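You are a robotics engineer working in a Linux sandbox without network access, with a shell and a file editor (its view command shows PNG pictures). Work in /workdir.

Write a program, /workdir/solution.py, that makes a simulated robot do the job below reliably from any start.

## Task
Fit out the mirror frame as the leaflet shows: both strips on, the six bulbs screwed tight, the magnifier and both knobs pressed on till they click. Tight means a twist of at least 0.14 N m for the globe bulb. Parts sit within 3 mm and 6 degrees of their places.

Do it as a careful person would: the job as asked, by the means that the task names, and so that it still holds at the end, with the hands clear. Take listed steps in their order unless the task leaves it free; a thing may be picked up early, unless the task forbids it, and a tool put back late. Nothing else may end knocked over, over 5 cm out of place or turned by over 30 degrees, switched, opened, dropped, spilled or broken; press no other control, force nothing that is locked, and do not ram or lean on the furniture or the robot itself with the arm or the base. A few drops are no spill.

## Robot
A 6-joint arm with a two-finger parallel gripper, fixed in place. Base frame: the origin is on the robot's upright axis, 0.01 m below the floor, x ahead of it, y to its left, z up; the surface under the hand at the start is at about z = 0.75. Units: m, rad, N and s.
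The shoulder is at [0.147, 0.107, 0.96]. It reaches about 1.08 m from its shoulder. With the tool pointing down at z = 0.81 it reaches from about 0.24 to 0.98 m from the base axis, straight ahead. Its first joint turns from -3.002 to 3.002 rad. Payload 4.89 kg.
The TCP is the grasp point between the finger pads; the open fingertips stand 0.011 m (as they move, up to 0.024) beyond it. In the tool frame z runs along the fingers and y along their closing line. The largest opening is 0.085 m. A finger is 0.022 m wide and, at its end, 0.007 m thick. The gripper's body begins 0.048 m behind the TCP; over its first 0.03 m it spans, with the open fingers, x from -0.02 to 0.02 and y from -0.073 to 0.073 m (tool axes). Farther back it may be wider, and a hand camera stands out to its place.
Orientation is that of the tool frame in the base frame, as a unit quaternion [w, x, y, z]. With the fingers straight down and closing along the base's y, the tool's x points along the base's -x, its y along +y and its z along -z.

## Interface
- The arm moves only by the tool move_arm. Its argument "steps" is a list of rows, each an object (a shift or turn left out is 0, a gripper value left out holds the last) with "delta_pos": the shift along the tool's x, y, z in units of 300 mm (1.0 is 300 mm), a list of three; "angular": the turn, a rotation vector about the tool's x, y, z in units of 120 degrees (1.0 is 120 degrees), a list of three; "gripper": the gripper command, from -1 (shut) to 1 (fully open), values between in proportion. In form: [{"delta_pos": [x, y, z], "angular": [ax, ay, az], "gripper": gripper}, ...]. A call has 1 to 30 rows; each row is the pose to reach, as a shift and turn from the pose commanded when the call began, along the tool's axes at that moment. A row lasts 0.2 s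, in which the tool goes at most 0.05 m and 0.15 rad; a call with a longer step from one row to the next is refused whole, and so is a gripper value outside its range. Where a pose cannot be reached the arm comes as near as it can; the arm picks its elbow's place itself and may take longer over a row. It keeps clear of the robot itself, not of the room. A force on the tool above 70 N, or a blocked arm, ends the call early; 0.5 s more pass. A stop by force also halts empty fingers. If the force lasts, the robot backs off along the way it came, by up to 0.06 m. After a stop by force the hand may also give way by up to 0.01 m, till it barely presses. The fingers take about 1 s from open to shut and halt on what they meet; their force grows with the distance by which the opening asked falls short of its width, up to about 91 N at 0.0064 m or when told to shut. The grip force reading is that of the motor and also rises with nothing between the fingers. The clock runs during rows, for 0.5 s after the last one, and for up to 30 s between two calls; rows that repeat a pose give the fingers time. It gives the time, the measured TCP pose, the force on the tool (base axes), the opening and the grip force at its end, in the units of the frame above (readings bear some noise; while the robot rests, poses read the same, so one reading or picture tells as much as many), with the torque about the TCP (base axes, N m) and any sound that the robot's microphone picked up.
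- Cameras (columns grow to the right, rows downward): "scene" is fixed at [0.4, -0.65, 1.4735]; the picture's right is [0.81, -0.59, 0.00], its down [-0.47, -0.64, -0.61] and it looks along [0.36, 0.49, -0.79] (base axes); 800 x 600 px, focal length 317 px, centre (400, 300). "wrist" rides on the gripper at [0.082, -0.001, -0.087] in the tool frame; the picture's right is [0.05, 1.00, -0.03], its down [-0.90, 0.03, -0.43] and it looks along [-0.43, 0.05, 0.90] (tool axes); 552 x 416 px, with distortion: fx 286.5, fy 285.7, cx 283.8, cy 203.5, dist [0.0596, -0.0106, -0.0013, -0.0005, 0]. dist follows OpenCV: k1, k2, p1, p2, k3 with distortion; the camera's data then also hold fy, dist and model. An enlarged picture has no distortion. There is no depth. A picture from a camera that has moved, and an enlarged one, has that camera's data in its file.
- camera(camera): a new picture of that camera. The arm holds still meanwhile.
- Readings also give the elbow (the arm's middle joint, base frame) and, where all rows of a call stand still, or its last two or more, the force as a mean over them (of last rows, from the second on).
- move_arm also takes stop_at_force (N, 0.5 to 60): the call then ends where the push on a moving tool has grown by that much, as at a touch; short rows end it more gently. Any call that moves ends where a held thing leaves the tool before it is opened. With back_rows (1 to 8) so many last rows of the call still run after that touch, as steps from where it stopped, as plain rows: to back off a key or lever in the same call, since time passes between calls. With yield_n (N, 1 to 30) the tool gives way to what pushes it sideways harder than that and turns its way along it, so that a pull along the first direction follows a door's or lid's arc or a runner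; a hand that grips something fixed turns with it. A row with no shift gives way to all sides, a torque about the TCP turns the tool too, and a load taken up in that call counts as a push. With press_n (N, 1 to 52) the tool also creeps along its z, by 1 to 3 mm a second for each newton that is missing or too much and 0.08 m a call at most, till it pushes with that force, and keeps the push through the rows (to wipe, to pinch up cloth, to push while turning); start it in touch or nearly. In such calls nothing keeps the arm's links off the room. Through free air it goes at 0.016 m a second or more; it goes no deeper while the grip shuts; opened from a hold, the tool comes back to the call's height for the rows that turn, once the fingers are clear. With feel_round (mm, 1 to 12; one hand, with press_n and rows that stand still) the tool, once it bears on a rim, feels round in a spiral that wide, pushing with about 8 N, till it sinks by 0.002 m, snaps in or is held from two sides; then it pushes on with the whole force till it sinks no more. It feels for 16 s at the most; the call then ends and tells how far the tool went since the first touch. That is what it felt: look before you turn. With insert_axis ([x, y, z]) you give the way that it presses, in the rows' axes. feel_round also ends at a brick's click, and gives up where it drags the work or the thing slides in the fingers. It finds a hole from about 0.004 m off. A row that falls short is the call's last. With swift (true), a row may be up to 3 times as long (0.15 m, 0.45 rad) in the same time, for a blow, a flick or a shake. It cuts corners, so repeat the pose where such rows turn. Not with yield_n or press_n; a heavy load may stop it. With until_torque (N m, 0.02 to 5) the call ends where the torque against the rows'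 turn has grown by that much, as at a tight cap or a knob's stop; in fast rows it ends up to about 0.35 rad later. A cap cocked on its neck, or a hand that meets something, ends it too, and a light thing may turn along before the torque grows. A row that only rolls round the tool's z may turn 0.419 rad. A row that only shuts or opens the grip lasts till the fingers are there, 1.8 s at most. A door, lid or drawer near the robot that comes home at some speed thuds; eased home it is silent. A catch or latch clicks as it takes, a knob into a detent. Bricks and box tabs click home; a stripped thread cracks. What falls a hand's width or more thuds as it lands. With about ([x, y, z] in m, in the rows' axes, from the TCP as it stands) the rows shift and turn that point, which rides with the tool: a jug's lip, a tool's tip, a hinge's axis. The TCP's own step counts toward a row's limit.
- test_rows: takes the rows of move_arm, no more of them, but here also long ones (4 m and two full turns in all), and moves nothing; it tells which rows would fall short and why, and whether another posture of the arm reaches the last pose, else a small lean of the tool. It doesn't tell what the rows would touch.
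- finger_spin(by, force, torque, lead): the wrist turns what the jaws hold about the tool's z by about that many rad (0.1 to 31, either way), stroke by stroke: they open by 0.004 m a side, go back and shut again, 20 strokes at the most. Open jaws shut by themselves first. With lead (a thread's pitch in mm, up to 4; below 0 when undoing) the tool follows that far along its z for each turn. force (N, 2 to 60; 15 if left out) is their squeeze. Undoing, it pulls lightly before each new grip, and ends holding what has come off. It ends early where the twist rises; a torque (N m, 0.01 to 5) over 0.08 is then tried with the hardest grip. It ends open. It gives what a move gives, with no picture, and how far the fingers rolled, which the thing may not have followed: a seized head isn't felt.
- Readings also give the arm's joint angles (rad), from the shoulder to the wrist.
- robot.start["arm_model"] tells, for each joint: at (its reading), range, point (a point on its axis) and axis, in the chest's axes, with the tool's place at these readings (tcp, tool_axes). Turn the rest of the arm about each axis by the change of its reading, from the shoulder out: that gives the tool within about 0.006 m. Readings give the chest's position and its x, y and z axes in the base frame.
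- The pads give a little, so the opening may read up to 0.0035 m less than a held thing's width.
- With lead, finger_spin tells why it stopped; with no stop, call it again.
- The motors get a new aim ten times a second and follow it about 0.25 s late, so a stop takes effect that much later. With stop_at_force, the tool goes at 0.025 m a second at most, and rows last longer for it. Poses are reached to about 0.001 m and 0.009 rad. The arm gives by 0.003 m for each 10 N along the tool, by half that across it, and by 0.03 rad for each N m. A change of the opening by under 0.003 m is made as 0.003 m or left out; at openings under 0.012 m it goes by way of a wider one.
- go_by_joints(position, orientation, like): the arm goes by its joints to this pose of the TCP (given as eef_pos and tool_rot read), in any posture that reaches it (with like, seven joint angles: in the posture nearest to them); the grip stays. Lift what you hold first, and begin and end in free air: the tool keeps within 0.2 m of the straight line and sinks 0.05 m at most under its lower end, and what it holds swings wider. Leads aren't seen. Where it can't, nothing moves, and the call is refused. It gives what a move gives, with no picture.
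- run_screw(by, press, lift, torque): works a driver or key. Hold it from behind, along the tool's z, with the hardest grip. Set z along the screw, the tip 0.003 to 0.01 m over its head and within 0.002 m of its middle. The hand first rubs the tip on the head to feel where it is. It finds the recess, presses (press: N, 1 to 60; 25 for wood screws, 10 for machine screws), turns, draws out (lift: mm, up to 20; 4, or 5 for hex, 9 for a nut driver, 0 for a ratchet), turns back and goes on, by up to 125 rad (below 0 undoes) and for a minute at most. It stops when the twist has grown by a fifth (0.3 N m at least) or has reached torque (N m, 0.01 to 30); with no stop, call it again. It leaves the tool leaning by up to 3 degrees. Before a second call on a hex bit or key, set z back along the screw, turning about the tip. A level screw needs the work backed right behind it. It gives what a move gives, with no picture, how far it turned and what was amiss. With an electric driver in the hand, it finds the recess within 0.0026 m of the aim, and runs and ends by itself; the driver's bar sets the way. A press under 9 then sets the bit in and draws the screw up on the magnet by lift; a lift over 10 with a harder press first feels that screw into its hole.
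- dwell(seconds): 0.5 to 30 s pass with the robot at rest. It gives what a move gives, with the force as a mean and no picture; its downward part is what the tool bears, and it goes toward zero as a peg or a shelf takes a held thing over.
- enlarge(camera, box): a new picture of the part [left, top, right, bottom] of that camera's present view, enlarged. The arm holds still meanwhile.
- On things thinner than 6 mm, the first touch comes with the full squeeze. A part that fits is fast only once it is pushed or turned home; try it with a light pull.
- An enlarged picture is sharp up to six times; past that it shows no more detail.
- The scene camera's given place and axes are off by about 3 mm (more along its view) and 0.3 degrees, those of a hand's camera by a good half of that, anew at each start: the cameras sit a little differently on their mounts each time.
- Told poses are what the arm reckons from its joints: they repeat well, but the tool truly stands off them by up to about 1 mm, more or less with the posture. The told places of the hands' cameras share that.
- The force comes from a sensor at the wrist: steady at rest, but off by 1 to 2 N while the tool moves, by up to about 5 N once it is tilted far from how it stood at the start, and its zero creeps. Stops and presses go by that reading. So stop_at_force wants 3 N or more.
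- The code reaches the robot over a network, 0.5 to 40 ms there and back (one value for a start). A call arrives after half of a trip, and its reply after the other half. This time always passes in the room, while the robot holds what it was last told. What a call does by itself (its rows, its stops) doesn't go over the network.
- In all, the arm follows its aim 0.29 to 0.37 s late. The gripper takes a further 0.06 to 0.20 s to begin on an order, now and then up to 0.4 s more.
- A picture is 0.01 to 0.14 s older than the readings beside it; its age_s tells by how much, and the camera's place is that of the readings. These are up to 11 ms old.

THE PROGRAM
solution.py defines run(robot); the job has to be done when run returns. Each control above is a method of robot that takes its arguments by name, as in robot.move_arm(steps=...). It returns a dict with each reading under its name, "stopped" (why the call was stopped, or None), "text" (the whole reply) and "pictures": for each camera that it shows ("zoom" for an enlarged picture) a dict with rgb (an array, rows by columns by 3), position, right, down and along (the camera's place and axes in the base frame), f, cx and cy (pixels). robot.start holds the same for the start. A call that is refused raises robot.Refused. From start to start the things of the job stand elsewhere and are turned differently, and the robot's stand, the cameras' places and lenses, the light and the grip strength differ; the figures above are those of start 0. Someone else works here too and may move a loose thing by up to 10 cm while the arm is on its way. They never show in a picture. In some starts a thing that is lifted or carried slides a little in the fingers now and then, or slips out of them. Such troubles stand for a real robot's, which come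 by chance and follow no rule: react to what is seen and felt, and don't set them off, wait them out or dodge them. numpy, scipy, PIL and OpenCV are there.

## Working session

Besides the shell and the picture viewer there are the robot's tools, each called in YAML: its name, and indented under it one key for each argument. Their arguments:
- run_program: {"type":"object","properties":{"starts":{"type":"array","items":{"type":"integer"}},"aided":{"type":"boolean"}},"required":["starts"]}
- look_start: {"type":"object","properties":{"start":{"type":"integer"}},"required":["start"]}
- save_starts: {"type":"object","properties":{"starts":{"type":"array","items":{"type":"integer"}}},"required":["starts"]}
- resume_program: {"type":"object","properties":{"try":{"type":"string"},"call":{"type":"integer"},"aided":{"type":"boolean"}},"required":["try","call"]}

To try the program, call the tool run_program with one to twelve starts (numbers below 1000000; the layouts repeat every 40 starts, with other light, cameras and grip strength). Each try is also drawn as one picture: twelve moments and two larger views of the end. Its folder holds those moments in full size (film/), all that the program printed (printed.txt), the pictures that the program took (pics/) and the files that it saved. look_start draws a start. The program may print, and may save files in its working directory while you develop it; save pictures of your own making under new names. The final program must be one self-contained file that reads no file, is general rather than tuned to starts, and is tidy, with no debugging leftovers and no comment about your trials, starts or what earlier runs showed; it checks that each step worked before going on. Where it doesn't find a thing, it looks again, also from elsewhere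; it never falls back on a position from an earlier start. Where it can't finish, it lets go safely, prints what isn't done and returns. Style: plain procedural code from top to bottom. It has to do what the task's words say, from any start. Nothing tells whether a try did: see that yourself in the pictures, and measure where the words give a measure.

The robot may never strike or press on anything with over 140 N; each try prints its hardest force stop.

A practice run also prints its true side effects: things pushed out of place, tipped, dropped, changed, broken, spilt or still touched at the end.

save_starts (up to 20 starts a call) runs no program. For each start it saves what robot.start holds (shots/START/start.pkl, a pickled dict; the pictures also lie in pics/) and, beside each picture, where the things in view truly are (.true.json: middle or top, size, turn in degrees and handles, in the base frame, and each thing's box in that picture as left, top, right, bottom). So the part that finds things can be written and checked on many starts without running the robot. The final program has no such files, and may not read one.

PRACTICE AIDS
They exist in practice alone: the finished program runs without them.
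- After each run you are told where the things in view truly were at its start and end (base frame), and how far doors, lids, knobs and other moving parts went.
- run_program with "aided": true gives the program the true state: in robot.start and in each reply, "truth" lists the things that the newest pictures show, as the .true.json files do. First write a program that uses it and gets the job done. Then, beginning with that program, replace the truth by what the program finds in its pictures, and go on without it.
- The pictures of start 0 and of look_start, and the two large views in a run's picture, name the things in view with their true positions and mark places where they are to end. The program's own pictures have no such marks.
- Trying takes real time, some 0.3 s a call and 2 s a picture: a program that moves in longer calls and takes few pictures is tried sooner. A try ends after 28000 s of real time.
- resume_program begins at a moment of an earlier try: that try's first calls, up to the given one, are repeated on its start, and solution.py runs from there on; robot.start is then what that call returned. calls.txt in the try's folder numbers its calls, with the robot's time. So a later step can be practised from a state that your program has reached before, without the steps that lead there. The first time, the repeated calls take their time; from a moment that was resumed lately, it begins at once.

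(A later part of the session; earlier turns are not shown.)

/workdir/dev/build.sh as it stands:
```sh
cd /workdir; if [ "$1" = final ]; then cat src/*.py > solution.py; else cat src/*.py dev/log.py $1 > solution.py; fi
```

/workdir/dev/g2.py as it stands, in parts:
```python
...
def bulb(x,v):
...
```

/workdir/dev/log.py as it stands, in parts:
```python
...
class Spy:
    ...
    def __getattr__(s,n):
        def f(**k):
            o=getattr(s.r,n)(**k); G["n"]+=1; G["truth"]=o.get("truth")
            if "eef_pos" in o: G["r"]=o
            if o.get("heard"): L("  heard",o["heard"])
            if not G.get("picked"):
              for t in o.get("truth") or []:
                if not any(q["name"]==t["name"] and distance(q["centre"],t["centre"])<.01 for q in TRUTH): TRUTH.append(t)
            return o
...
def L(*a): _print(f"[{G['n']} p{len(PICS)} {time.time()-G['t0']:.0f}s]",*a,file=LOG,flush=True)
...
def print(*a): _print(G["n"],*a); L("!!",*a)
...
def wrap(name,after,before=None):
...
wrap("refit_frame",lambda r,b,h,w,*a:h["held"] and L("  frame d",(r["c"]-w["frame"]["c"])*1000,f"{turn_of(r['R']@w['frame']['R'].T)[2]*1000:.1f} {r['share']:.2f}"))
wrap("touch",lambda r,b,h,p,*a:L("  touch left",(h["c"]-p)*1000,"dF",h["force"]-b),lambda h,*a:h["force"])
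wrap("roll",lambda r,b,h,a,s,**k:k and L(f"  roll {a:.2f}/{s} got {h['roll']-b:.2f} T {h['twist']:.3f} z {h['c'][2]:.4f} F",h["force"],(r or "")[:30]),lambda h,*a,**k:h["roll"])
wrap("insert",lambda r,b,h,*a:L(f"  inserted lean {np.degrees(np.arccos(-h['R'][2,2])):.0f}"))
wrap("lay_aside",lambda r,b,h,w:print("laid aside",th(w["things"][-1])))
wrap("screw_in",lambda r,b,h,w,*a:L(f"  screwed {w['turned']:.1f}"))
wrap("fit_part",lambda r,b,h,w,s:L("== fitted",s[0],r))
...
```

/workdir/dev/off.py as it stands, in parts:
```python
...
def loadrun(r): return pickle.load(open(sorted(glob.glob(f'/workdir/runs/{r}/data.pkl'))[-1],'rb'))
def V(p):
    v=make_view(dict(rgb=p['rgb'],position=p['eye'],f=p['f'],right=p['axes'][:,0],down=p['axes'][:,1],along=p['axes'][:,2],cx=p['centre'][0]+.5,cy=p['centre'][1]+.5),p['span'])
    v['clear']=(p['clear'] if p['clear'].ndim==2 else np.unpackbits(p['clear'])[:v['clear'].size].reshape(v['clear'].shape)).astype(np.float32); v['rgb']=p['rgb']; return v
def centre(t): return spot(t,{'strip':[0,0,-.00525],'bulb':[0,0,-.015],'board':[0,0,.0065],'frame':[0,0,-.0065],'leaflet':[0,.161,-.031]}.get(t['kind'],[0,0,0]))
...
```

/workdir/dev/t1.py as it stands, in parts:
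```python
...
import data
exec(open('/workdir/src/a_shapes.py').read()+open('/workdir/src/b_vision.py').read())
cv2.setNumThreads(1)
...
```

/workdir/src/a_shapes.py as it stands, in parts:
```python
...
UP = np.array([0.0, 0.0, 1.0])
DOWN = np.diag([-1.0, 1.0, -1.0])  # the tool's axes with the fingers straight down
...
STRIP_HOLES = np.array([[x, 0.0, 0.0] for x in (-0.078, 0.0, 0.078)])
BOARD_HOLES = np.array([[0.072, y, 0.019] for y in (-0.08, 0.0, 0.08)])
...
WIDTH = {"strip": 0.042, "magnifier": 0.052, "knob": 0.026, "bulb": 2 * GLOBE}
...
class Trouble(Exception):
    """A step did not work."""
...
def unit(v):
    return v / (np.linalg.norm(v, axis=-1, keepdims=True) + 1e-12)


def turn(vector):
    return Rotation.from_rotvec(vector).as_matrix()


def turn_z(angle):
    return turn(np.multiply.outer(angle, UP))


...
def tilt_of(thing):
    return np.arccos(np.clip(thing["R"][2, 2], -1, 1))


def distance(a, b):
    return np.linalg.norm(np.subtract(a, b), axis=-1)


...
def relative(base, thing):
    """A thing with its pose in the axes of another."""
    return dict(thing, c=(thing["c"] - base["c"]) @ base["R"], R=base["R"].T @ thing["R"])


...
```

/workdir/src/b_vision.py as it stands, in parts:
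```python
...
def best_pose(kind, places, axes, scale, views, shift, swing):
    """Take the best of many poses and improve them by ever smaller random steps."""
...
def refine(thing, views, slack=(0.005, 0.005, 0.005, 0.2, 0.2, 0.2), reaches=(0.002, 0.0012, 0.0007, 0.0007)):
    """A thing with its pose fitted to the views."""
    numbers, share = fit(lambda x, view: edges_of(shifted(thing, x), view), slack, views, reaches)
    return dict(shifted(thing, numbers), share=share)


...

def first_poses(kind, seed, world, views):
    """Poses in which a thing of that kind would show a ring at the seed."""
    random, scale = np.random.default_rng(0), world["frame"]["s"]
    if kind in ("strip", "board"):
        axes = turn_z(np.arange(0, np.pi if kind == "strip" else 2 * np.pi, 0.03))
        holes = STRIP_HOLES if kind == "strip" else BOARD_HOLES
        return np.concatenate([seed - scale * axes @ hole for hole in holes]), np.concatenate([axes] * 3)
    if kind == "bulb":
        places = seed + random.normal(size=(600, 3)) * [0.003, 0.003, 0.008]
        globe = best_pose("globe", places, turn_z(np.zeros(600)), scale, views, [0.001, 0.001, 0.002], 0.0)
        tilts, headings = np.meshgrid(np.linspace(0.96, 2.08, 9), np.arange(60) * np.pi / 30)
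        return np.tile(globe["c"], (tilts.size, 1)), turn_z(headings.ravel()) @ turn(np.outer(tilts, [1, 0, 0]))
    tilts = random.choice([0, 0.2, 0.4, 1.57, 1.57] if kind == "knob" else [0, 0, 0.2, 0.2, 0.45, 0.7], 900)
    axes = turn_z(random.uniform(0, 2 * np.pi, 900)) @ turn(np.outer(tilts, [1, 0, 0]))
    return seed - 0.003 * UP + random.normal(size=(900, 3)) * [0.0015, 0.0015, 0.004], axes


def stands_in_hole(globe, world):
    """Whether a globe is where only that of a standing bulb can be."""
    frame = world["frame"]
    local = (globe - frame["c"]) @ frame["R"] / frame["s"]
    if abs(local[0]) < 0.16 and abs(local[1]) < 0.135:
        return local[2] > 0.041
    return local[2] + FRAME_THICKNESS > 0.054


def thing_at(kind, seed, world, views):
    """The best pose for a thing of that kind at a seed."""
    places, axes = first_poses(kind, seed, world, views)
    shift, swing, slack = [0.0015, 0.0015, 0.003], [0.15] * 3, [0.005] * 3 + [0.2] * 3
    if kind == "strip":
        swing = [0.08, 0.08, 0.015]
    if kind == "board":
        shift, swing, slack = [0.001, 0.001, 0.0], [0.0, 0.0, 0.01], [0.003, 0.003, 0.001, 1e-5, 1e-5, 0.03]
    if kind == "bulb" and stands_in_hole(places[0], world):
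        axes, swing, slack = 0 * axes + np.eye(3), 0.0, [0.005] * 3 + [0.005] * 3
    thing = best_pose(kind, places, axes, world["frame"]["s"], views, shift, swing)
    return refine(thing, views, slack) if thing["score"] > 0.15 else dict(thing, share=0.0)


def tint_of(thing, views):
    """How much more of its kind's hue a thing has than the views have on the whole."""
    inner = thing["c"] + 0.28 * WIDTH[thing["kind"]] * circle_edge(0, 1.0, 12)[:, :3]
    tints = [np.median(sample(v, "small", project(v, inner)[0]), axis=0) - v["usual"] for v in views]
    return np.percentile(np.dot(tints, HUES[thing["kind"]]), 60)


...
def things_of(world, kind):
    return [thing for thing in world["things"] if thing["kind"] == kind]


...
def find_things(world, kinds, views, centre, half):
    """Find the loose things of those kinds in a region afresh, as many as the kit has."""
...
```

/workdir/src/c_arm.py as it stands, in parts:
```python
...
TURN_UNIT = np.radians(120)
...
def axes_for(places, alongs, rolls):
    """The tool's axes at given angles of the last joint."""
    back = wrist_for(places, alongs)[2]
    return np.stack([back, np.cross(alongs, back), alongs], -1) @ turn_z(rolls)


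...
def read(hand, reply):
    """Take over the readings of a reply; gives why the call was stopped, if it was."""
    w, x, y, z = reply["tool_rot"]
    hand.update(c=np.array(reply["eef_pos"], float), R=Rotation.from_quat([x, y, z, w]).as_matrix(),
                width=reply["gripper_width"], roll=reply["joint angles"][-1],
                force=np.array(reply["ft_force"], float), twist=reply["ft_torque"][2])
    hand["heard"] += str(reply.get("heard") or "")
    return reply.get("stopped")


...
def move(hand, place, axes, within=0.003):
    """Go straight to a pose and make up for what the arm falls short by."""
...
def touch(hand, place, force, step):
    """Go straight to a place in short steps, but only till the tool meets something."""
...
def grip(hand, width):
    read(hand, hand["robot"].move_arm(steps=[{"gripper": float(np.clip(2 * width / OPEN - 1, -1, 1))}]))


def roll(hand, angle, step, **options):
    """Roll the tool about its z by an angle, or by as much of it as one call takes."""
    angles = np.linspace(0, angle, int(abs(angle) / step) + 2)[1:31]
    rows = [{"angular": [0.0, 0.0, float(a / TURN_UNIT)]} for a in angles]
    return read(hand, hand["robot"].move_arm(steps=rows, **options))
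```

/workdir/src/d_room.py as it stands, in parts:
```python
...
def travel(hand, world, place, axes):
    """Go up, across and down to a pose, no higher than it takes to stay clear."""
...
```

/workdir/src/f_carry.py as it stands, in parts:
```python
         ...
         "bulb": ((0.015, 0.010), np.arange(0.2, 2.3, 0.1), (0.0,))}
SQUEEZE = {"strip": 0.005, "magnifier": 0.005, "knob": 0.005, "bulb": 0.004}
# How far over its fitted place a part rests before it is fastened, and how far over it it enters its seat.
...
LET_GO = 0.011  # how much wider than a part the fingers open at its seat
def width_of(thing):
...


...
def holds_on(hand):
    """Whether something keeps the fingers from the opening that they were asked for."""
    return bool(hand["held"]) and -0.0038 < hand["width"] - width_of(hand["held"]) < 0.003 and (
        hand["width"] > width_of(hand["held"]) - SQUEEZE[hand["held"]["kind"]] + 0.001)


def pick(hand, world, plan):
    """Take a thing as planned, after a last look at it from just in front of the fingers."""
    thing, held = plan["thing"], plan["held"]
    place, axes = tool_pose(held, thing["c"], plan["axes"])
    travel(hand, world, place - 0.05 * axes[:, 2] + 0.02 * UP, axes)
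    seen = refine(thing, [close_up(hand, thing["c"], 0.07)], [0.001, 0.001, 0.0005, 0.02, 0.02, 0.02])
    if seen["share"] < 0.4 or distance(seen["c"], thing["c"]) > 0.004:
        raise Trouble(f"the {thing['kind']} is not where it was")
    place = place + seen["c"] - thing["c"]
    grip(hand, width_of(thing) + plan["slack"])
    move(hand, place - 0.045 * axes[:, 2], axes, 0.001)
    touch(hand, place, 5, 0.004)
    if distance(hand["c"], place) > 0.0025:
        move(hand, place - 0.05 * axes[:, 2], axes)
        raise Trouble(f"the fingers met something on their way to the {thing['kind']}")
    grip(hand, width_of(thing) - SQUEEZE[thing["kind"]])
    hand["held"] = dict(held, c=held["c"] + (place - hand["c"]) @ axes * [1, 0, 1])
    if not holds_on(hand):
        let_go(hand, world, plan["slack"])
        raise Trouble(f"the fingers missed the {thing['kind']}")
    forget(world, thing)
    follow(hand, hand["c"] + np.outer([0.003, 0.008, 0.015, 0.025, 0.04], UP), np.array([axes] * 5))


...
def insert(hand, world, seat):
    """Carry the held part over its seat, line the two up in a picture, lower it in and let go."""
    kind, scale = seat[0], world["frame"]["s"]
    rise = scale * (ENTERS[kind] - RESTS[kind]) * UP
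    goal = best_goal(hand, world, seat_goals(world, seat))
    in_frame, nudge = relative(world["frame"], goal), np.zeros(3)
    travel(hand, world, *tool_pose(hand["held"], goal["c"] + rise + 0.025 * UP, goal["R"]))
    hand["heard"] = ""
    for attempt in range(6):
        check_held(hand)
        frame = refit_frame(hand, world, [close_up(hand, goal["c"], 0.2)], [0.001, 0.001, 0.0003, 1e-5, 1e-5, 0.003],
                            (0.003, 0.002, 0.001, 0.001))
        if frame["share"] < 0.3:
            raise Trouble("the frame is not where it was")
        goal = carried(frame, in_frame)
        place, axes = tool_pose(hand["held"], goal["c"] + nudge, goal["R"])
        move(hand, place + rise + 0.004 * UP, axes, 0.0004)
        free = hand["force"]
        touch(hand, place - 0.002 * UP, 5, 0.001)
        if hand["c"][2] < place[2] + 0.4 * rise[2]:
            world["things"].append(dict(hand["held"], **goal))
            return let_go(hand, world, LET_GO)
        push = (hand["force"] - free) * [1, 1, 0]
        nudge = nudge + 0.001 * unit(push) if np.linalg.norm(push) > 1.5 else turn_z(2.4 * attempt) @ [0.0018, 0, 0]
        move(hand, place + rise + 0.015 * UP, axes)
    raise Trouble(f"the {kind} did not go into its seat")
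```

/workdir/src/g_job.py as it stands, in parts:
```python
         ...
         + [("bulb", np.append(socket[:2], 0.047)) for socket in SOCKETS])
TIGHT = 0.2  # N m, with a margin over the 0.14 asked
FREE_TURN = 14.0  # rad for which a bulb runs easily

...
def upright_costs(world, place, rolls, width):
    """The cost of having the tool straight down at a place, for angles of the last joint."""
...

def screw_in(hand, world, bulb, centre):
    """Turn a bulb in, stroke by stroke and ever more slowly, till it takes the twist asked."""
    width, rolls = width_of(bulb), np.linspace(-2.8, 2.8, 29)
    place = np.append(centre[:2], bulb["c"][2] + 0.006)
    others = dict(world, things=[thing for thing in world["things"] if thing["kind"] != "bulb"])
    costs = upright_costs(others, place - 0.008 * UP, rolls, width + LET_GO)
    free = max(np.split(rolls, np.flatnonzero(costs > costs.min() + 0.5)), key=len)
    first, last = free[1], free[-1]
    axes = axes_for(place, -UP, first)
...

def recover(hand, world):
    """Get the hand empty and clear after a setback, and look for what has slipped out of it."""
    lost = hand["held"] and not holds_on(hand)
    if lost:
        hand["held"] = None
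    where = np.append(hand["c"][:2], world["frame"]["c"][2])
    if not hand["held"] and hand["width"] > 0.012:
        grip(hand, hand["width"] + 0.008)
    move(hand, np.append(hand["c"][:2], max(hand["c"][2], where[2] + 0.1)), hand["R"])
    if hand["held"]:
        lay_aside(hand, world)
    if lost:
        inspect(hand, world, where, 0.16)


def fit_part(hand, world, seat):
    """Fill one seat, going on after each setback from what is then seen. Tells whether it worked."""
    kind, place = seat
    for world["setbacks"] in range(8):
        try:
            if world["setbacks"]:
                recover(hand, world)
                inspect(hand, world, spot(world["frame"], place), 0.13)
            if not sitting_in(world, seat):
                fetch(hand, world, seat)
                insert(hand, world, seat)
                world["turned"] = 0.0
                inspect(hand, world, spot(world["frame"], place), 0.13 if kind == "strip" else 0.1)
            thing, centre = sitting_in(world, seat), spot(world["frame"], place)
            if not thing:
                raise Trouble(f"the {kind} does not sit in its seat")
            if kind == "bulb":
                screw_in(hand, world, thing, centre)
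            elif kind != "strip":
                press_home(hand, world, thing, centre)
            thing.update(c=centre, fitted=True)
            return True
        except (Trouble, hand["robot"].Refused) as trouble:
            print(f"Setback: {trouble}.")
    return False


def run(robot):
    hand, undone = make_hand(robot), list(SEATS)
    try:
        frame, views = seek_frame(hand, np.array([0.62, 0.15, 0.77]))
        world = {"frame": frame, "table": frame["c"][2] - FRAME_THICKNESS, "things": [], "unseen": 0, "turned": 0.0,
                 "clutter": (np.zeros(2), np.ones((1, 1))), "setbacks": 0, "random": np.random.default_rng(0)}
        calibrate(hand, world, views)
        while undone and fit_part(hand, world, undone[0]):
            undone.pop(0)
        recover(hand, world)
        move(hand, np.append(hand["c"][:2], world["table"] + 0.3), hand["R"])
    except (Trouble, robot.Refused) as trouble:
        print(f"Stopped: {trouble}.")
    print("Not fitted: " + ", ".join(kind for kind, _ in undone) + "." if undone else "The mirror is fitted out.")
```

```bash
cd /workdir && cut -c1-170 runs/013_start0/log.txt | head -100
```

```text
[39 p24 27s] calib [-2.1  3.1 -4.  -0.1  2.1  0.9] s 1.0255 fr(0.721,0.147,0.7759 t0 0.90)
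[96 p66 100s] stock missing 0 kn(0.775,0.548,0.7625 t24 0.74) st(0.671,0.373,0.7658 t0 0.91) bu(0.591,-0.278,0.7730 t77 0.83) st(0.711,-0.089,0.7659 t1 0.90) bu(0.536,0.4
[103 p69 116s] inspect missing 0 frame d [0. 0. 0.] 0.0 0.90 st(0.671,0.373,0.7662 t0 0.87)[-0.2 -0.1  0.4]
[103 p69 116s] pick st(0.671,0.373,0.7662 t0 0.87) cost 3.4 slack 0.02 lean 0 slant -0 [ 0.   0.  13.9]
[109 p70 121s]   touch left [ 0.7 -0.2  0.1] dF [-0.4  0.4  0.4]
[111 p70 126s]   picked w 0.1 F 53.6
[114 p71 133s]   held d [ 0.  -0.2  0. ] [-0.  -0.8 -0.2] 0.78
[115 p72 134s]   frame d [-0.3  0.2  0. ] 0.2 0.71
[118 p72 137s]   touch left [ 0.4  0.5 12.2] dF [-0.3  0.   0.4]
[120 p73 139s]   held d [ 0.  -0.1 -0.2] [-0.  -0.1  0.1] 0.76
[121 p74 139s]   frame d [-0.3 -0.2  0.1] 0.3 0.71
[125 p74 145s]   touch left [ 0.4  0.  13.5] dF [-0.8 -0.2  0.9]
[127 p75 147s]   held d [0.1 0.1 0.1] [-0.   0.2 -0.1] 0.79
[128 p76 147s]   frame d [-0.4  0.   0. ] 0.3 0.67
[131 p76 154s]   touch left [ 0.3 -0.5  2.5] dF [-0.1 -1.   0.8]
[133 p76 155s]   inserted lean 1
[140 p79 160s] inspect missing 0 frame d [-0.1  0.   0. ] 0.6 0.92 st(0.741,0.270,0.7861 t1 0.83)[-1.   0.8 -0.6]
[140 p79 160s] == fitted strip True
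[147 p82 167s] inspect missing 0 frame d [0. 0. 0.] 0.0 0.92 st(0.711,-0.089,0.7665 t0 0.86)[-0.  -0.3  0.6]
[147 p82 167s] pick st(0.711,-0.089,0.7665 t0 0.86) cost 3.2 slack 0.02 lean 0 slant -0 [ 0.   0.  13.9]
[152 p83 171s]   touch left [ 0.1  0.2 -0.6] dF [-0.3 -0.8  0.3]
[154 p83 175s]   picked w 0.1 F 52.9
[156 p84 178s]   held d [-0.5 -0.5  0.6] [-0.  -0.1  0.3] 0.82
[157 p85 178s]   frame d [-0.4  0.1  0. ] 0.1 0.77
[161 p85 187s]   touch left [ 0.  -0.5  1.8] dF [ 0.  -0.1  1.4]
[163 p85 189s]   inserted lean 0
[170 p88 193s] inspect missing 0 frame d [-0.4  0.  -0.3] 0.3 0.92 st(0.700,0.026,0.7860 t1 0.77)[-1.1 -0.  -0.7]
[170 p88 193s] == fitted strip True
[177 p91 198s] inspect missing 0 frame d [0. 0. 0.] 0.0 0.92 ma(0.649,-0.153,0.7642 t1 0.83)[-0.4 -0.1 -1.4]
[177 p91 198s] pick ma(0.649,-0.153,0.7642 t1 0.83) cost 2.4 slack 0.02 lean 1 slant -0 [ 0.   0.  18.3]
[183 p92 203s]   touch left [ 0.2  0.4 -0.3] dF [-0.4  0.6 -0.3]
[185 p92 206s]   picked w -0.5 F 43.2
[187 p93 209s]   held d [-0.3 -0.2  0.2] [ 0.   0.3 -0. ] 0.80
[188 p94 209s]   frame d [0.  0.6 0.2] -0.0 0.74
[192 p94 217s]   touch left [0.2 0.1 1.7] dF [-0.2  0.   0.9]
[194 p94 219s]   inserted lean 1
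[201 p97 224s] inspect missing 0 frame d [ 0.2 -0.   0.1] -0.2 0.91 ma(0.632,0.162,0.7798 t1 0.74)[0.  0.1 1.1]
[205 p97 229s]   touch left [ 0.   0.6 12.6] dF [-0.1 -0.6  0.9]
[208 p97 243s]   heard snap
[210 p97 246s] == fitted magnifier True
[217 p100 254s] inspect missing 0 frame d [0. 0. 0.] 0.0 0.91 kn(0.514,-0.241,0.7584 t0 0.82)[-0.   0.1 -1.1]
[217 p100 254s] pick kn(0.514,-0.241,0.7584 t0 0.82) cost 1.1 slack 0.02 lean 0 slant 0 [ 0.   0.  18.7]
[222 p101 259s]   touch left [ 0.5  0.  -0.1] dF [ 0.2 -0.5  0.2]
[224 p101 261s]   picked w -0.7 F 42.9
[227 p102 268s]   held d [ 0.1 -0.2  0.2] [ 0.  0. -0.] 0.82
[228 p103 268s]   frame d [0.5 0.4 0. ] 0.6 0.86
[232 p103 278s]   touch left [-0.1  0.2  2.5] dF [-0.1  0.2  1.1]
[234 p103 280s]   inserted lean 0
[241 p106 287s] inspect missing 0 frame d [0.3 0.1 0.3] 0.6 0.87 kn(0.642,0.223,0.7868 t1 0.70)[ 0.1 -0.1  2.1]
[245 p106 293s]   touch left [ 0.3 -0.2 12. ] dF [0.3 0.4 0.6]
[248 p106 307s]   heard snap
[250 p106 310s] == fitted knob True
[257 p109 318s] inspect missing 0 frame d [0. 0. 0.] 0.0 0.87 kn(0.774,0.547,0.7628 t22 0.77)[-0.5 -0.1  0.3]
[257 p109 318s] pick kn(0.774,0.547,0.7628 t22 0.77) cost 4.3 slack 0.02 lean 6 slant 23 [ 0.   0.  18.7]
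[262 p110 322s]   touch left [-0.5 -0.1  0.4] dF [0.6 0.3 0.1]
[264 p110 326s]   picked w -0.3 F 41.5
[266 p111 329s]   held d [ 0.4 -0.3  0.2] [ 0.  -0.8  0. ] 0.83
[267 p112 330s]   frame d [-0.1  0.1 -0. ] -0.1 0.78
[270 p112 340s]   touch left [0.5 0.2 1.9] dF [ 0.3 -0.2  0.9]
[272 p112 341s]   inserted lean 22
[280 p115 348s] inspect missing 0 frame d [-0.   0.  -0.1] -0.4 0.91 kn(0.622,0.101,0.7871 t0 0.70)[ 0.2 -0.   2.1]
[284 p115 355s]   touch left [ 0.6 -0.1 11.5] dF [-0.2  0.2  0.9]
[287 p115 369s]   heard snap
[289 p115 371s] == fitted knob True
[296 p118 380s] inspect missing 0 frame d [0. 0. 0.] 0.0 0.91 bu(0.804,0.444,0.8106 t0 0.80)[ 0.3 -0.7 -0.2]
[296 p118 381s] pick bu(0.804,0.444,0.8106 t0 0.80) cost 0.2 slack 0.02 lean 11 slant 11 [0.  0.  6.2]
[301 p119 385s]   touch left [-0.3 -0.2  0.1] dF [ 0.6 -0.6 -0.2]
[303 p119 387s]   picked w -1.3 F 15.0
[306 p120 392s]   held d [ 0.  -0.2 -0.1] [0.5 0.4 0. ] 0.69
[307 p121 392s]   frame d [ 0.5  0.3 -0.1] 1.4 0.85
[309 p121 399s]   touch left [0.1 0.2 2.9] dF [0.5 0.  0.1]
[311 p121 401s]   inserted lean 12
[319 p124 407s] inspect missing 0 frame d [ 0.5 -0.5  0.1] 0.4 0.92 bu(0.663,0.282,0.8327 t0 0.82)[ 0.3 -0.4  8.5]
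[326 p124 414s]   touch left [-0.2  0.1  0.1] dF [-0.1 -0.3  0.1]
[329 p124 433s]   roll 5.39/0.4 got 5.40 T 0.030 z 0.8366 F [1.5 1.6 2.9] 
[334 p124 460s]   roll 5.39/0.4 got 5.39 T 0.020 z 0.8336 F [-0.5  0.4  3.2] 
[339 p124 477s]   roll 3.20/0.4 got 3.20 T 0.020 z 0.8317 F [-1.9  0.9  1.8] 
[340 p124 498s]   roll 2.19/0.08 got 2.19 T 0.050 z 0.8304 F [-0.3 -0.4  3.6] 
[346 p124 507s]   roll 5.40/0.08 got 0.07 T -0.060 z 0.8299 F [ 0.6 -0.2  0.5] stopped in row 3: the torque g
[347 p124 510s]   roll 5.33/0.08 got 0.04 T -0.070 z 0.8299 F [ 0.4 -0.3  0.9] stopped in row 3: the torque g
[348 p124 513s]   roll 5.29/0.08 got 0.01 T -0.070 z 0.8299 F [ 0.2 -0.4  0.7] stopped in row 2: the torque g
[349 p124 516s]   roll 5.28/0.08 got 0.05 T -0.080 z 0.8299 F [ 0.3 -0.5  1.3] stopped in row 3: the torque g
[350 p124 518s]   roll 5.23/0.08 got 0.01 T -0.090 z 0.8299 F [ 0.6 -0.3  0.5] stopped in row 2: the torque g
[351 p124 521s]   roll 5.22/0.08 got 0.02 T -0.090 z 0.8298 F [ 1.  -0.4  0.6] stopped in row 2: the torque g
[352 p124 523s]   roll 5.20/0.08 got 0.03 T -0.080 z 0.8298 F [ 0.3 -0.3  0.6] stopped in row 2: the torque g
[353 p124 526s]   roll 5.17/0.08 got 0.03 T -0.100 z 0.8298 F [ 0.3 -0.3  0.7] stopped in row 2: the torque g
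[354 p124 528s]   roll 5.15/0.08 got 0.01 T -0.090 z 0.8298 F [0.  0.1 0.8] stopped in row 2: the torque g
[355 p124 531s]   roll 5.14/0.08 got 0.02 T -0.100 z 0.8298 F [ 0.7 -0.1  0.7] stopped in row 2: the torque g
[356 p124 533s]   roll 5.12/0.08 got 0.02 T -0.110 z 0.8298 F [ 0.4 -0.8  0.9] stopped in row 2: the torque g
[357 p124 536s]   roll 5.10/0.08 got 0.01 T -0.110 z 0.8298 F [ 0.5 -0.8  0.7] stopped in row 2: the torque g
[358 p124 539s]   roll 5.09/0.08 got 0.02 T -0.120 z 0.8298 F [ 0.3 -0.7  1. ] stopped in row 2: the torque g
[359 p124 541s]   roll 5.08/0.08 got 0.01 T -0.080 z 0.8298 F [ 0.4 -0.6  0.5] stopped in row 2: the torque g
[360 p124 544s]   roll 5.06/0.08 got 0.02 T -0.070 z 0.8297 F [ 0.6 -0.6  0.9] stopped in row 2: the torque g
[361 p124 546s]   roll 5.05/0.08 got 0.01 T -0.120 z 0.8297 F [ 0.  -0.4  0.6] stopped in row 2: the torque g
[362 p124 549s]   roll 5.04/0.08 got 0.02 T -0.090 z 0.8297 F [ 0.5 -0.6  0.6] stopped in row 2: the torque g
[363 p124 552s]   roll 5.02/0.08 got 0.01 T -0.100 z 0.8297 F [ 0.3 -0.5  0.5] stopped in row 2: the torque g
[364 p124 554s]   roll 5.01/0.08 got 0.01 T -0.080 z 0.8297 F [ 0.6 -0.3  0.5] stopped in row 2: the torque g
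[365 p124 557s]   roll 5.00/0.08 got 0.02 T -0.060 z 0.8296 F [-0.2 -0.2  0.7] stopped in row 2: the torque g
[366 p124 560s]   roll 4.98/0.08 got 0.01 T -0.100 z 0.8296 F [ 0.5 -0.7  1. ] stopped in row 2: the torque g
[367 p124 562s]   roll 4.97/0.08 got 0.01 T -0.130 z 0.8296 F [-0.1 -0.2  0.5] stopped in row 2: the torque g
```

```bash
cd /workdir && awk 'NR>100 && NR<400 && NR%9==0' runs/013_start0/log.txt | cut -c1-85 | head -14; grep -v "stopped in row" runs/013_start13/log.txt | cut -c1-150 | sed -n '32,80p'; cat runs/009_start0/printed.txt | cut -c1-150 | head -42
```

```text
[375 p124 585s]   roll 4.80/0.08 got 0.02 T 0.030 z 0.8293 F [ 0.  -0.2  0.6] stopped
[384 p124 610s]   roll 4.68/0.08 got 0.01 T -0.110 z 0.8291 F [ 0.5 -0.5  0.8] stoppe
[393 p124 634s]   roll 4.60/0.08 got 0.02 T 0.020 z 0.8289 F [ 0.6 -0.3  1. ] stopped
[402 p124 660s]   roll 4.49/0.08 got 0.01 T -0.080 z 0.8288 F [-0.3 -0.3  0.5] stoppe
[411 p124 685s]   roll 4.37/0.08 got 0.01 T -0.110 z 0.8286 F [ 0.3 -0.3  1. ] stoppe
[420 p124 709s]   roll 4.26/0.08 got 0.02 T 0.000 z 0.8284 F [ 0.3 -0.2  0.8] stopped
[429 p124 735s]   roll 4.11/0.08 got 0.02 T 0.080 z 0.8280 F [0.5 0.  0.6] stopped in
[438 p124 763s]   roll 3.99/0.02 got 0.00 T 0.110 z 0.8277 F [ 0.3 -0.3  0.8] stopped
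[451 p124 795s]   roll 5.29/0.08 got 0.02 T -0.110 z 0.8278 F [-0.1 -0.2  0.1] stoppe
[460 p124 822s]   roll 5.12/0.08 got 0.02 T -0.110 z 0.8276 F [ 0.  -0.1  0. ] stoppe
[469 p124 848s]   roll 4.97/0.08 got 0.02 T -0.080 z 0.8274 F [ 0.1 -0.6  1.1] stoppe
[478 p124 873s]   roll 4.80/0.08 got 0.01 T -0.120 z 0.8271 F [ 0.3 -0.2  0.6] stoppe
[487 p124 901s]   roll 4.65/0.08 got 0.01 T -0.080 z 0.8267 F [0.3 0.  0.5] stopped i
[496 p124 928s]   roll 4.51/0.08 got 0.03 T -0.100 z 0.8266 F [ 0.3 -0.5  0.3] stoppe
[194 p93 228s]   touch left [ 0.2  0.3 12.2] dF [ 0.3 -0.8  0. ]
[195 p93 232s]   heard snap
[197 p93 235s] == fitted magnifier True
[204 p96 242s] inspect missing 0 frame d [0. 0. 0.] 0.0 0.86 kn(0.625,0.041,0.7468 t1 0.83)[-0.1  0.1  0.5]
[204 p96 243s] pick kn(0.625,0.041,0.7468 t1 0.83) cost 0.3 slack 0.02 lean 1 slant 0 [-0.   0.  18.5]
[210 p97 249s]   touch left [-0.  -0.4  0.4] dF [-0.1  0.4  0.1]
[213 p97 250s] !! Setback: the fingers missed the knob.
[223 p100 257s] inspect missing 0 frame d [ 0.1 -0.2 -0.2] -0.2 0.89
[230 p103 263s] inspect missing 0 frame d [0. 0. 0.] 0.0 0.89
[230 p103 264s] pick kn(0.558,0.067,0.7466 t0 0.85) cost 0.5 slack 0.02 lean 0 slant 0 [-0.   0.  18.5]
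[236 p104 269s]   touch left [ 0.7  0.2 -0.1] dF [ 0.1 -0.6  0. ]
[238 p104 272s]   picked w -0.1 F 34.2
[240 p105 275s]   held d [-0.1  0.1  0.1] [-0.  -0.1 -0. ] 0.83
[241 p106 276s]   frame d [-0.   0.2  0. ] 0.4 0.87
[245 p106 284s]   touch left [0.2 0.1 2.6] dF [-0.3 -0.8  0.8]
[247 p106 287s]   inserted lean 0
[255 p109 294s] inspect missing 0 frame d [-0.1  0.  -0.1] 0.6 0.85 kn(0.576,0.389,0.7686 t1 0.70)[ 0.2 -0.   1.7]
[259 p109 300s]   touch left [-0.1  0.2 11.9] dF [ 0.5 -0.3  0.5]
[262 p109 312s]   heard snap
[264 p109 315s] == fitted knob True
[271 p112 322s] inspect missing 0 frame d [0. 0. 0.] 0.0 0.85 kn(0.602,0.731,0.7444 t17 0.44)[-1.4 -0.2  2. ]
[271 p112 322s] pick kn(0.602,0.731,0.7444 t17 0.44) cost 0.2 slack 0.02 lean 17 slant 0 [-0.   0.  18.5]
[274 p113 325s] !! Setback: the knob is not where it was.
[284 p116 331s] inspect missing 0 frame d [ 0.2 -0.2  0.2] -0.6 0.91
[291 p119 337s] inspect missing 0 frame d [0. 0. 0.] 0.0 0.91 kn(0.602,0.731,0.7427 t93 0.69)[ 0.3  0.5 -1.7]
[291 p119 338s] pick kn(0.602,0.731,0.7427 t93 0.69) cost 10.8 slack 0.02 lean 1 slant -92 [ 0.   0.  18.5]
[296 p120 342s]   touch left [ 0.3  0.3 -0.6] dF [ 0.1 -0.7 -0.5]
[298 p120 344s]   picked w -0.3 F 27.2
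[300 p120 352s]   touch left [-0.1 -0.   2.6] dF [0.1 0.4 0.6]
[302 p120 353s] !! laid aside kn(0.499,0.541,0.7495 t90 0.69)
[309 p123 362s] inspect missing 0 frame d [0. 0. 0.] 0.0 0.91 kn(0.499,0.541,0.7512 t90 0.72)[-0.2 -0.3  1.7]
[309 p123 362s] pick kn(0.499,0.541,0.7512 t90 0.72) cost 9.4 slack 0.02 lean 44 slant 46 [ 0.   0.  22.2]
[314 p124 367s]   touch left [-0.3  0.2  0.2] dF [-1.1  0.4 -0.8]
[316 p124 370s]   picked w -0.3 F 33.7
[319 p125 376s]   held d [-0.4 -0.   0.1] [-0.   0.2  0. ] 0.80
[320 p126 377s]   frame d [-0.2  0.9 -0.2] 0.3 0.68
[324 p126 390s]   touch left [ 0.2 -0.1  2.6] dF [-0.1  0.2  0.5]
[326 p126 393s]   inserted lean 46
[333 p129 400s] inspect missing 0 frame d [-0.1  0.3  0.1] 0.0 0.90 kn(0.450,0.397,0.7691 t1 0.72)[0.1 0.6 2. ]
[337 p129 406s]   touch left [ 0.5  0.5 11.6] dF [-0.5 -0.3  0.9]
[340 p129 423s]   heard snap
[342 p129 426s] == fitted knob True
[350 p132 436s] inspect missing 0 frame d [0. 0. 0.] 0.0 0.90 bu(0.614,-0.052,0.7955 t0 0.85)[-0.1 -0.  -0.1]
[350 p132 436s] pick bu(0.614,-0.052,0.7955 t0 0.85) cost 0.2 slack 0.02 lean 11 slant 11 [0.  0.  5.8]
[355 p133 440s]   touch left [ 0.3  0.9 -0.2] dF [-0.4  0.3  0.6]
[357 p133 443s]   picked w -1.0 F 13.2
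[360 p134 448s]   held d [-0.4  0.   0.2] [ 0.1 -0.6 -0. ] 0.69
[361 p135 448s]   frame d [-0.2  0.4 -0. ] -0.1 0.87
[365 p135 456s]   touch left [-0.3  0.2  5.6] dF [ 0.5 -1.   1.3]
139.2 [0.7794, 0.0126, 0.8356] [-0.7, -0.3, 0.2] [0.02, -0.08, 0.01] 19.2 -2.8  None
143.5 [0.7794, 0.0127, 0.8331] [0.2, -0.4, 1.0] [0.05, -0.03, 0.0] 18.7 2.705  None
[([0.721, 0.148, 0.769], -100.0, 0), ([0.779, 0.013, 0.814], 81.0, 0)]
13.185688018798828
149.5 [0.7797, 0.0126, 0.833] [-0.4, -0.1, 0.8] [0.02, -0.05, 0.0] 14.2 -2.8  None
153.8 [0.78, 0.0129, 0.8302] [0.6, -0.4, 1.3] [0.01, -0.02, 0.0] 14.5 2.702  None
[([0.721, 0.148, 0.769], -100.0, 0), ([0.779, 0.013, 0.811], 125.0, 0)]
13.7778902053833
159.7 [0.7797, 0.0128, 0.8299] [-0.3, -0.1, 0.4] [-0.01, -0.05, 0.0] 21.7 -2.805  None
163.9 [0.7796, 0.0128, 0.8278] [-0.5, 0.1, 3.2] [0.0, -0.04, 0.03] 22.0 1.799  None
[([0.721, 0.148, 0.769], -100.0, 0), ([0.78, 0.013, 0.809], -138.0, 0)]
12.299307346343994
[-0.1, 0.0, 3.1] 0.03 1.848 None
[-0.6, -0.1, 2.8] 0.03 1.897 None
[-0.4, -0.4, 2.7] 0.02 1.948 None
[0.1, -0.1, 0.7] -0.02 1.995 None
[-0.6, -0.5, 0.2] -0.01 2.044 None
[-0.2, -0.2, 0.0] 0.01 2.093 None
[-0.1, -0.6, 0.5] 0.02 2.143 None
[0.0, -0.2, 0.5] 0.03 2.192 None
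[-0.6, 0.3, 0.3] 0.03 2.246 None
[-0.6, 0.0, 0.5] 0.01 2.293 None
[-0.4, 0.0, 0.2] 0.03 2.344 None
[-0.2, 0.3, 0.7] 0.05 2.398 None
[-0.8, 0.0, 0.5] 0.05 2.442 None
[-0.3, -0.2, 0.4] 0.07 2.496 None
[-0.6, 0.1, 0.9] 0.06 2.543 None
[-0.3, 0.2, 0.7] 0.09 2.592 None
[-0.4, -0.5, 0.5] 0.07 2.641 None
[-0.5, 0.2, 0.3] 0.11 2.693 None
[([0.721, 0.148, 0.769], -100.0, 0), ([0.78, 0.013, 0.809], 171.0, 0)]
[-0.3, 0.1, 0.3] 0.11 2.742 None
[([0.721, 0.148, 0.769], -100.0, 0), ([0.78, 0.013, 0.809], 168.0, 0)]
[-0.6, 0.2, 0.3] 0.36 2.782 None
[([0.721, 0.148, 0.769], -100.0, 0), ([0.78, 0.013, 0.809], 166.0, 0)]
[-0.2, -0.7, 0.5] 0.56 2.829 None
[([0.721, 0.148, 0.769], -100.0, 0), ([0.78, 0.013, 0.809], 166.0, 0)]
[-0.3, -0.5, 0.1] 0.35 2.882 None
[([0.721, 0.148, 0.769], -100.0, 0), ([0.78, 0.013, 0.809], 166.0, 0)]
[-0.5, 0.1, 0.3] 0.37 2.93 None
[([0.721, 0.148, 0.769], -100.0, 0), ([0.78, 0.013, 0.809], 166.0, 0)]
[-0.2, -0.6, 0.9] 0.57 2.979 None
```

```bash
cd /workdir && export OMP_NUM_THREADS=1 OPENBLAS_NUM_THREADS=1
python3 - <<'E'
s=open('src/g_job.py').read()
a=s.index('def screw_in'); b=s.index('def recover')
s=s[:a]+'''def stroke_range(world, place, width):
    """The longest range of the last joint in which the hand can turn freely at a place."""
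    rolls = np.linspace(-3.0, 2.8, 30)
    others = dict(world, things=[thing for thing in world["things"] if thing["kind"] != "bulb"])
    costs = upright_costs(others, place, rolls, width)
    for limit in (0.5, 2.0, 4.0, np.inf):
        free = max(np.split(rolls, np.flatnonzero(costs > costs.min() + limit)), key=len)
        if len(free) > 7:
            return free[1], free[-1]


def stroke(hand, progress, last):
    """Turn the gripped bulb on: fast while it runs free, then in steps that shrink as the twist grows."""
    for _ in range(60):
        before, twist = hand["roll"], max(progress["twists"][-2:])
        if twist >= TIGHT or before > last - 0.2:
            return
        if progress["turned"] < FREE_TURN - 0.2:
            if roll(hand, min(last - before, FREE_TURN - progress["turned"]), press_n=3, until_torque=0.1):
                progress["turned"] = FREE_TURN
        else:
            roll(hand, 0.16 if twist < 0.045 else 0.06 if twist < 0.075 else 0.025)
        progress["twists"].append(abs(hand["twist"] - np.mean(progress["zeros"])))
        progress["turned"] += hand["roll"] - before


def screw_in(hand, world, bulb, centre):
    """Turn a bulb in, stroke by stroke, till it is home and takes the twist asked."""
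    width, progress = width_of(bulb), world["screwing"]
    place = np.append(centre[:2], bulb["c"][2] + 0.006)
    first, last = stroke_range(world, place - 0.008 * UP, width + LET_GO)
    axes = axes_for(place, -UP, first)
    grip(hand, width + LET_GO)
    travel(hand, world, place + 0.06 * UP, axes)
    progress.update(twists=[0.0], zeros=[hand["twist"]])
    move(hand, place + 0.04 * UP, axes, 0.001)
    touch(hand, place, 5, 0.004)
    if distance(hand["c"], place) > 0.003:
        raise Trouble("the fingers met something on their way to the bulb")
    for _ in range(int(22 / (last - first)) + 1):
        roll(hand, first - hand["roll"])
        move(hand, np.append(place[:2], hand["c"][2]), axes, 0.0005)
        progress["zeros"].append(hand["twist"])
        grip(hand, width - SQUEEZE)
        stroke(hand, progress, last)
        grip(hand, width + LET_GO)
        if progress["twists"][-1] >= TIGHT:
            break
    sunk = place[2] - hand["c"][2]
    move(hand, place + 0.06 * UP, hand["R"])
    if progress["twists"][-1] < TIGHT or bulb["c"][2] - sunk > centre[2] + 0.0035:
        raise Trouble("the bulb did not screw home")


'''+s[b:]
s=s.replace('TIGHT = 0.2 ','TIGHT = 0.21 ').replace('FREE_TURN = 14.0','FREE_TURN = 15.0')
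s=s.replace('''world["turned"] = 0.0''','''world["screwing"] = {"turned": 0.0}''').replace('''"unseen": 0, "turned": 0.0,
                 "clutter": (np.zeros(2), np.ones((1, 1))), "setbacks": 0, "random"''','''"unseen": 0, "setbacks": 0,
                 "screwing": {"turned": 0.0}, "clutter": (np.zeros(2), np.ones((1, 1))), "random"''')
open('src/g_job.py','w').write(s)
s=open('src/c_arm.py').read()
a=s.index('def roll(hand')
s=s[:a]+'''def roll(hand, angle, **options):
    """Roll the tool about its z."""
    angles = np.linspace(0, angle, int(abs(angle) / 0.4) + 2)[1:]
    return read(hand, hand["robot"].move_arm(steps=[{"angular": [0.0, 0.0, float(a / TURN_UNIT)]} for a in angles], **options))


'''
open('src/c_arm.py','w').write(s)
s=open('src/f_carry.py').read()
s=s.replace('SQUEEZE = {"strip": 0.005, "magnifier": 0.005, "knob": 0.005, "bulb": 0.004}','SQUEEZE = 0.005  # how much narrower than a part the fingers are asked to be')
s=s.replace('''    return bool(hand["held"]) and -0.0038 < hand["width"] - width_of(hand["held"]) < 0.003 and (
        hand["width"] > width_of(hand["held"]) - SQUEEZE[hand["held"]["kind"]] + 0.001)''','''    return bool(hand["held"]) and abs(hand["width"] - width_of(hand["held"])) < 0.0035''').replace('SQUEEZE[thing["kind"]]','SQUEEZE')
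s=s.replace('''        free = hand["force"]
        touch(hand, place - 0.002 * UP, 5, 0.001)''','''        touch(hand, place - 0.001 * UP, 7 if kind == "bulb" else 12, 0.001)''')
s=s.replace('''        push = (hand["force"] - free) * [1, 1, 0]
        nudge = nudge + 0.001 * unit(push) if np.linalg.norm(push) > 1.5 else turn_z(2.4 * attempt) @ [0.0018, 0, 0]
''','')
s=s.replace('''    in_frame, nudge = relative(world["frame"], goal), np.zeros(3)''','''    in_frame = relative(world["frame"], goal)''')
s=s.replace('''    for attempt in range(6):
        check_held''','''    for nudge in 0.0015 * np.array([[0, 0, 0], [0, 0, 0], [1, 0, 0], [-1, 0, 0], [0, 1, 0], [0, -1, 0], [2, 0, 0], [-2, 0, 0]]):
        check_held''').replace('goal["c"] + nudge, goal["R"])','goal["c"] + goal["R"] @ nudge, goal["R"])').replace("place[2] + 0.4 * rise[2]","place[2] + 0.45 * rise[2]")
open('src/f_carry.py','w').write(s)
s=open('src/c_arm.py').read()
s=s.replace('''roll=reply["joint angles"][-1],
                force=np.array(reply["ft_force"], float), twist''','''roll=reply["joint angles"][-1], twist''')
open('src/c_arm.py','w').write(s)

s=open('src/b_vision.py').read()
a=s.index('def first_poses'); b=s.index('def stands_in_hole'); c=s.index('def thing_at'); d=s.index('def tint_of')
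s=s[:a]+s[b:c]+'''def rough_poses(kind, seed, world, views):
    """For each way in which a thing of that kind may lie, the best pose that shows a ring at the seed."""
    random, scale, shift = np.random.default_rng(0), world["frame"]["s"], [0.0015, 0.0015, 0.003]
    if kind in ("strip", "board"):
        axes = turn_z(np.arange(0, np.pi if kind == "strip" else 2 * np.pi, 0.03))
        places = np.vstack([seed - scale * axes @ hole for hole in (STRIP_HOLES if kind == "strip" else BOARD_HOLES)])
        steps = (shift, [0.08, 0.08, 0.015]) if kind == "strip" else ([0.001, 0.001, 0.0], [0.0, 0.0, 0.01])
        return [best_pose(kind, places, np.vstack([axes] * 3), scale, views, *steps)]
    places = seed + random.normal(size=(540, 3)) * [0.002, 0.002, 0.005] * (1.5 if kind == "bulb" else 1.0)
    headings = turn_z(np.arange(540) * 2 * np.pi / 540)
    if kind == "bulb":
        globe = best_pose("globe", places, turn_z(np.zeros(540)), scale, views, [0.001, 0.001, 0.002], 0.0)
        if stands_in_hole(globe["c"], world):
            return [dict(globe, kind=kind)]
        places, ways = 0 * places + globe["c"], [np.linspace(0.96, 2.08, 9)]
    else:
        ways = [[0, 0, 0.2, 0.2, 0.45, 0.7]] + ([[1.57], [3.14, 2.94, 2.74]] if kind == "knob" else [])
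    found = [best_pose(kind, places, headings @ turn(np.outer(np.resize(tilts, 540), [1, 0, 0])), scale, views, shift, 0.15)
             for tilts in ways]
    return found + [dict(thing, R=thing["R"] @ DOWN) for thing in found if kind == "knob"]


def thing_at(kind, seed, world, views):
    """The best pose for a thing of that kind at a seed."""
    found = []
    for thing in rough_poses(kind, seed, world, views):
        slack = [0.003, 0.003, 0.001, 1e-5, 1e-5, 0.03] if kind == "board" else [0.005] * 3 + [0.2] * 3
        if kind == "bulb" and tilt_of(thing) < 0.01:
            slack = [0.005] * 6
        found.append(refine(thing, views, slack) if thing["score"] > 0.2 else dict(thing, share=0.0))
    return max(found, key=lambda thing: thing["share"])


'''+s[d:]
open('src/b_vision.py','w').write(s)
s=open('dev/log.py').read()
s=s.replace('''wrap("roll",lambda r,b,h,a,s,**k:k and L(f"  roll {a:.2f}/{s} got {h['roll']-b:.2f} T {h['twist']:.3f} z {h['c'][2]:.4f} F",h["force"],(r or "")[:30]),lambda h,*a,**k:h["roll"])''','''wrap("stroke",lambda r,b,h,p,l:L(f"  stroke to {p['turned']:.2f} z {h['c'][2]:.4f} grip {G['r']['gripper_force']} F",G["r"]["ft_force"],*[f"{t*100:.0f}" for t in p["twists"][b:]]),lambda h,p,l:len(p["twists"]))''')
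s=s.replace('''"dF",h["force"]-b),lambda h,*a:h["force"])''','''"F",G["r"]["ft_force"],"STOP" if G["r"]["stopped"] else ""))''').replace("w['turned']","w['screwing']['turned']")
s=s.replace('''            o=getattr(s.r,n)''','''            if time.time()-G["t0"]>2700: raise RuntimeError("dev time limit")
            o=getattr(s.r,n)''').replace("[-700:]","[-330:]")
open('dev/log.py','w').write(s)
E
sh dev/build.sh; python3 - <<'E'
exec(open('dev/off.py').read())
D=loadrun('013_start13')
for name,n,call,h,w,a in D['ev']:
    if name=='inspect' and 190<call<330:
        W=[V(p) for p in D['pics'][n:n+3]]; t0=time.time(); find_things(w,WIDTH,W,a[0],(a[1],a[1]))
        for t in things_of(w,'knob'):
            if distance(t['c'],a[0])<.02: print(call,f"{time.time()-t0:.1f}s",t['R'][:,2],t['share'],[f"{np.degrees(tilt_of(q)):.0f}:{q['share']:.2f}" for q in [refine(q,W) for q in rough_poses('knob',t['c'],w,W)]])
E
```

```text
197 3.7s [-0.019  0.007  1.   ] 0.8340669967874694 ['1:0.83', '96:0.44', '179:0.55', '179:0.55', '86:0.41', '1:0.82']
247 4.3s [-0.015  0.001  1.   ] 0.7067570336575587 ['1:0.69', '85:0.36', '178:0.55', '178:0.55', '98:0.33', '1:0.69']
264 4.2s [0.758 0.652 0.013] 0.7878673603347905 ['14:0.46', '89:0.77', '146:0.47', '165:0.39', '88:0.54', '32:0.47']
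284 4.2s [0.752 0.659 0.014] 0.8406178860644632 ['21:0.49', '93:0.68', '148:0.48', '152:0.46', '89:0.83', '31:0.50']
302 4.5s [-0.291  0.957  0.006] 0.7119099747927992 ['2:0.45', '90:0.71', '137:0.41', '177:0.39', '91:0.54', '43:0.43']
326 4.6s [-0.01  -0.008  1.   ] 0.71991675329835 ['1:0.72', '87:0.37', '179:0.56', '180:0.56', '92:0.37', '1:0.72']
```

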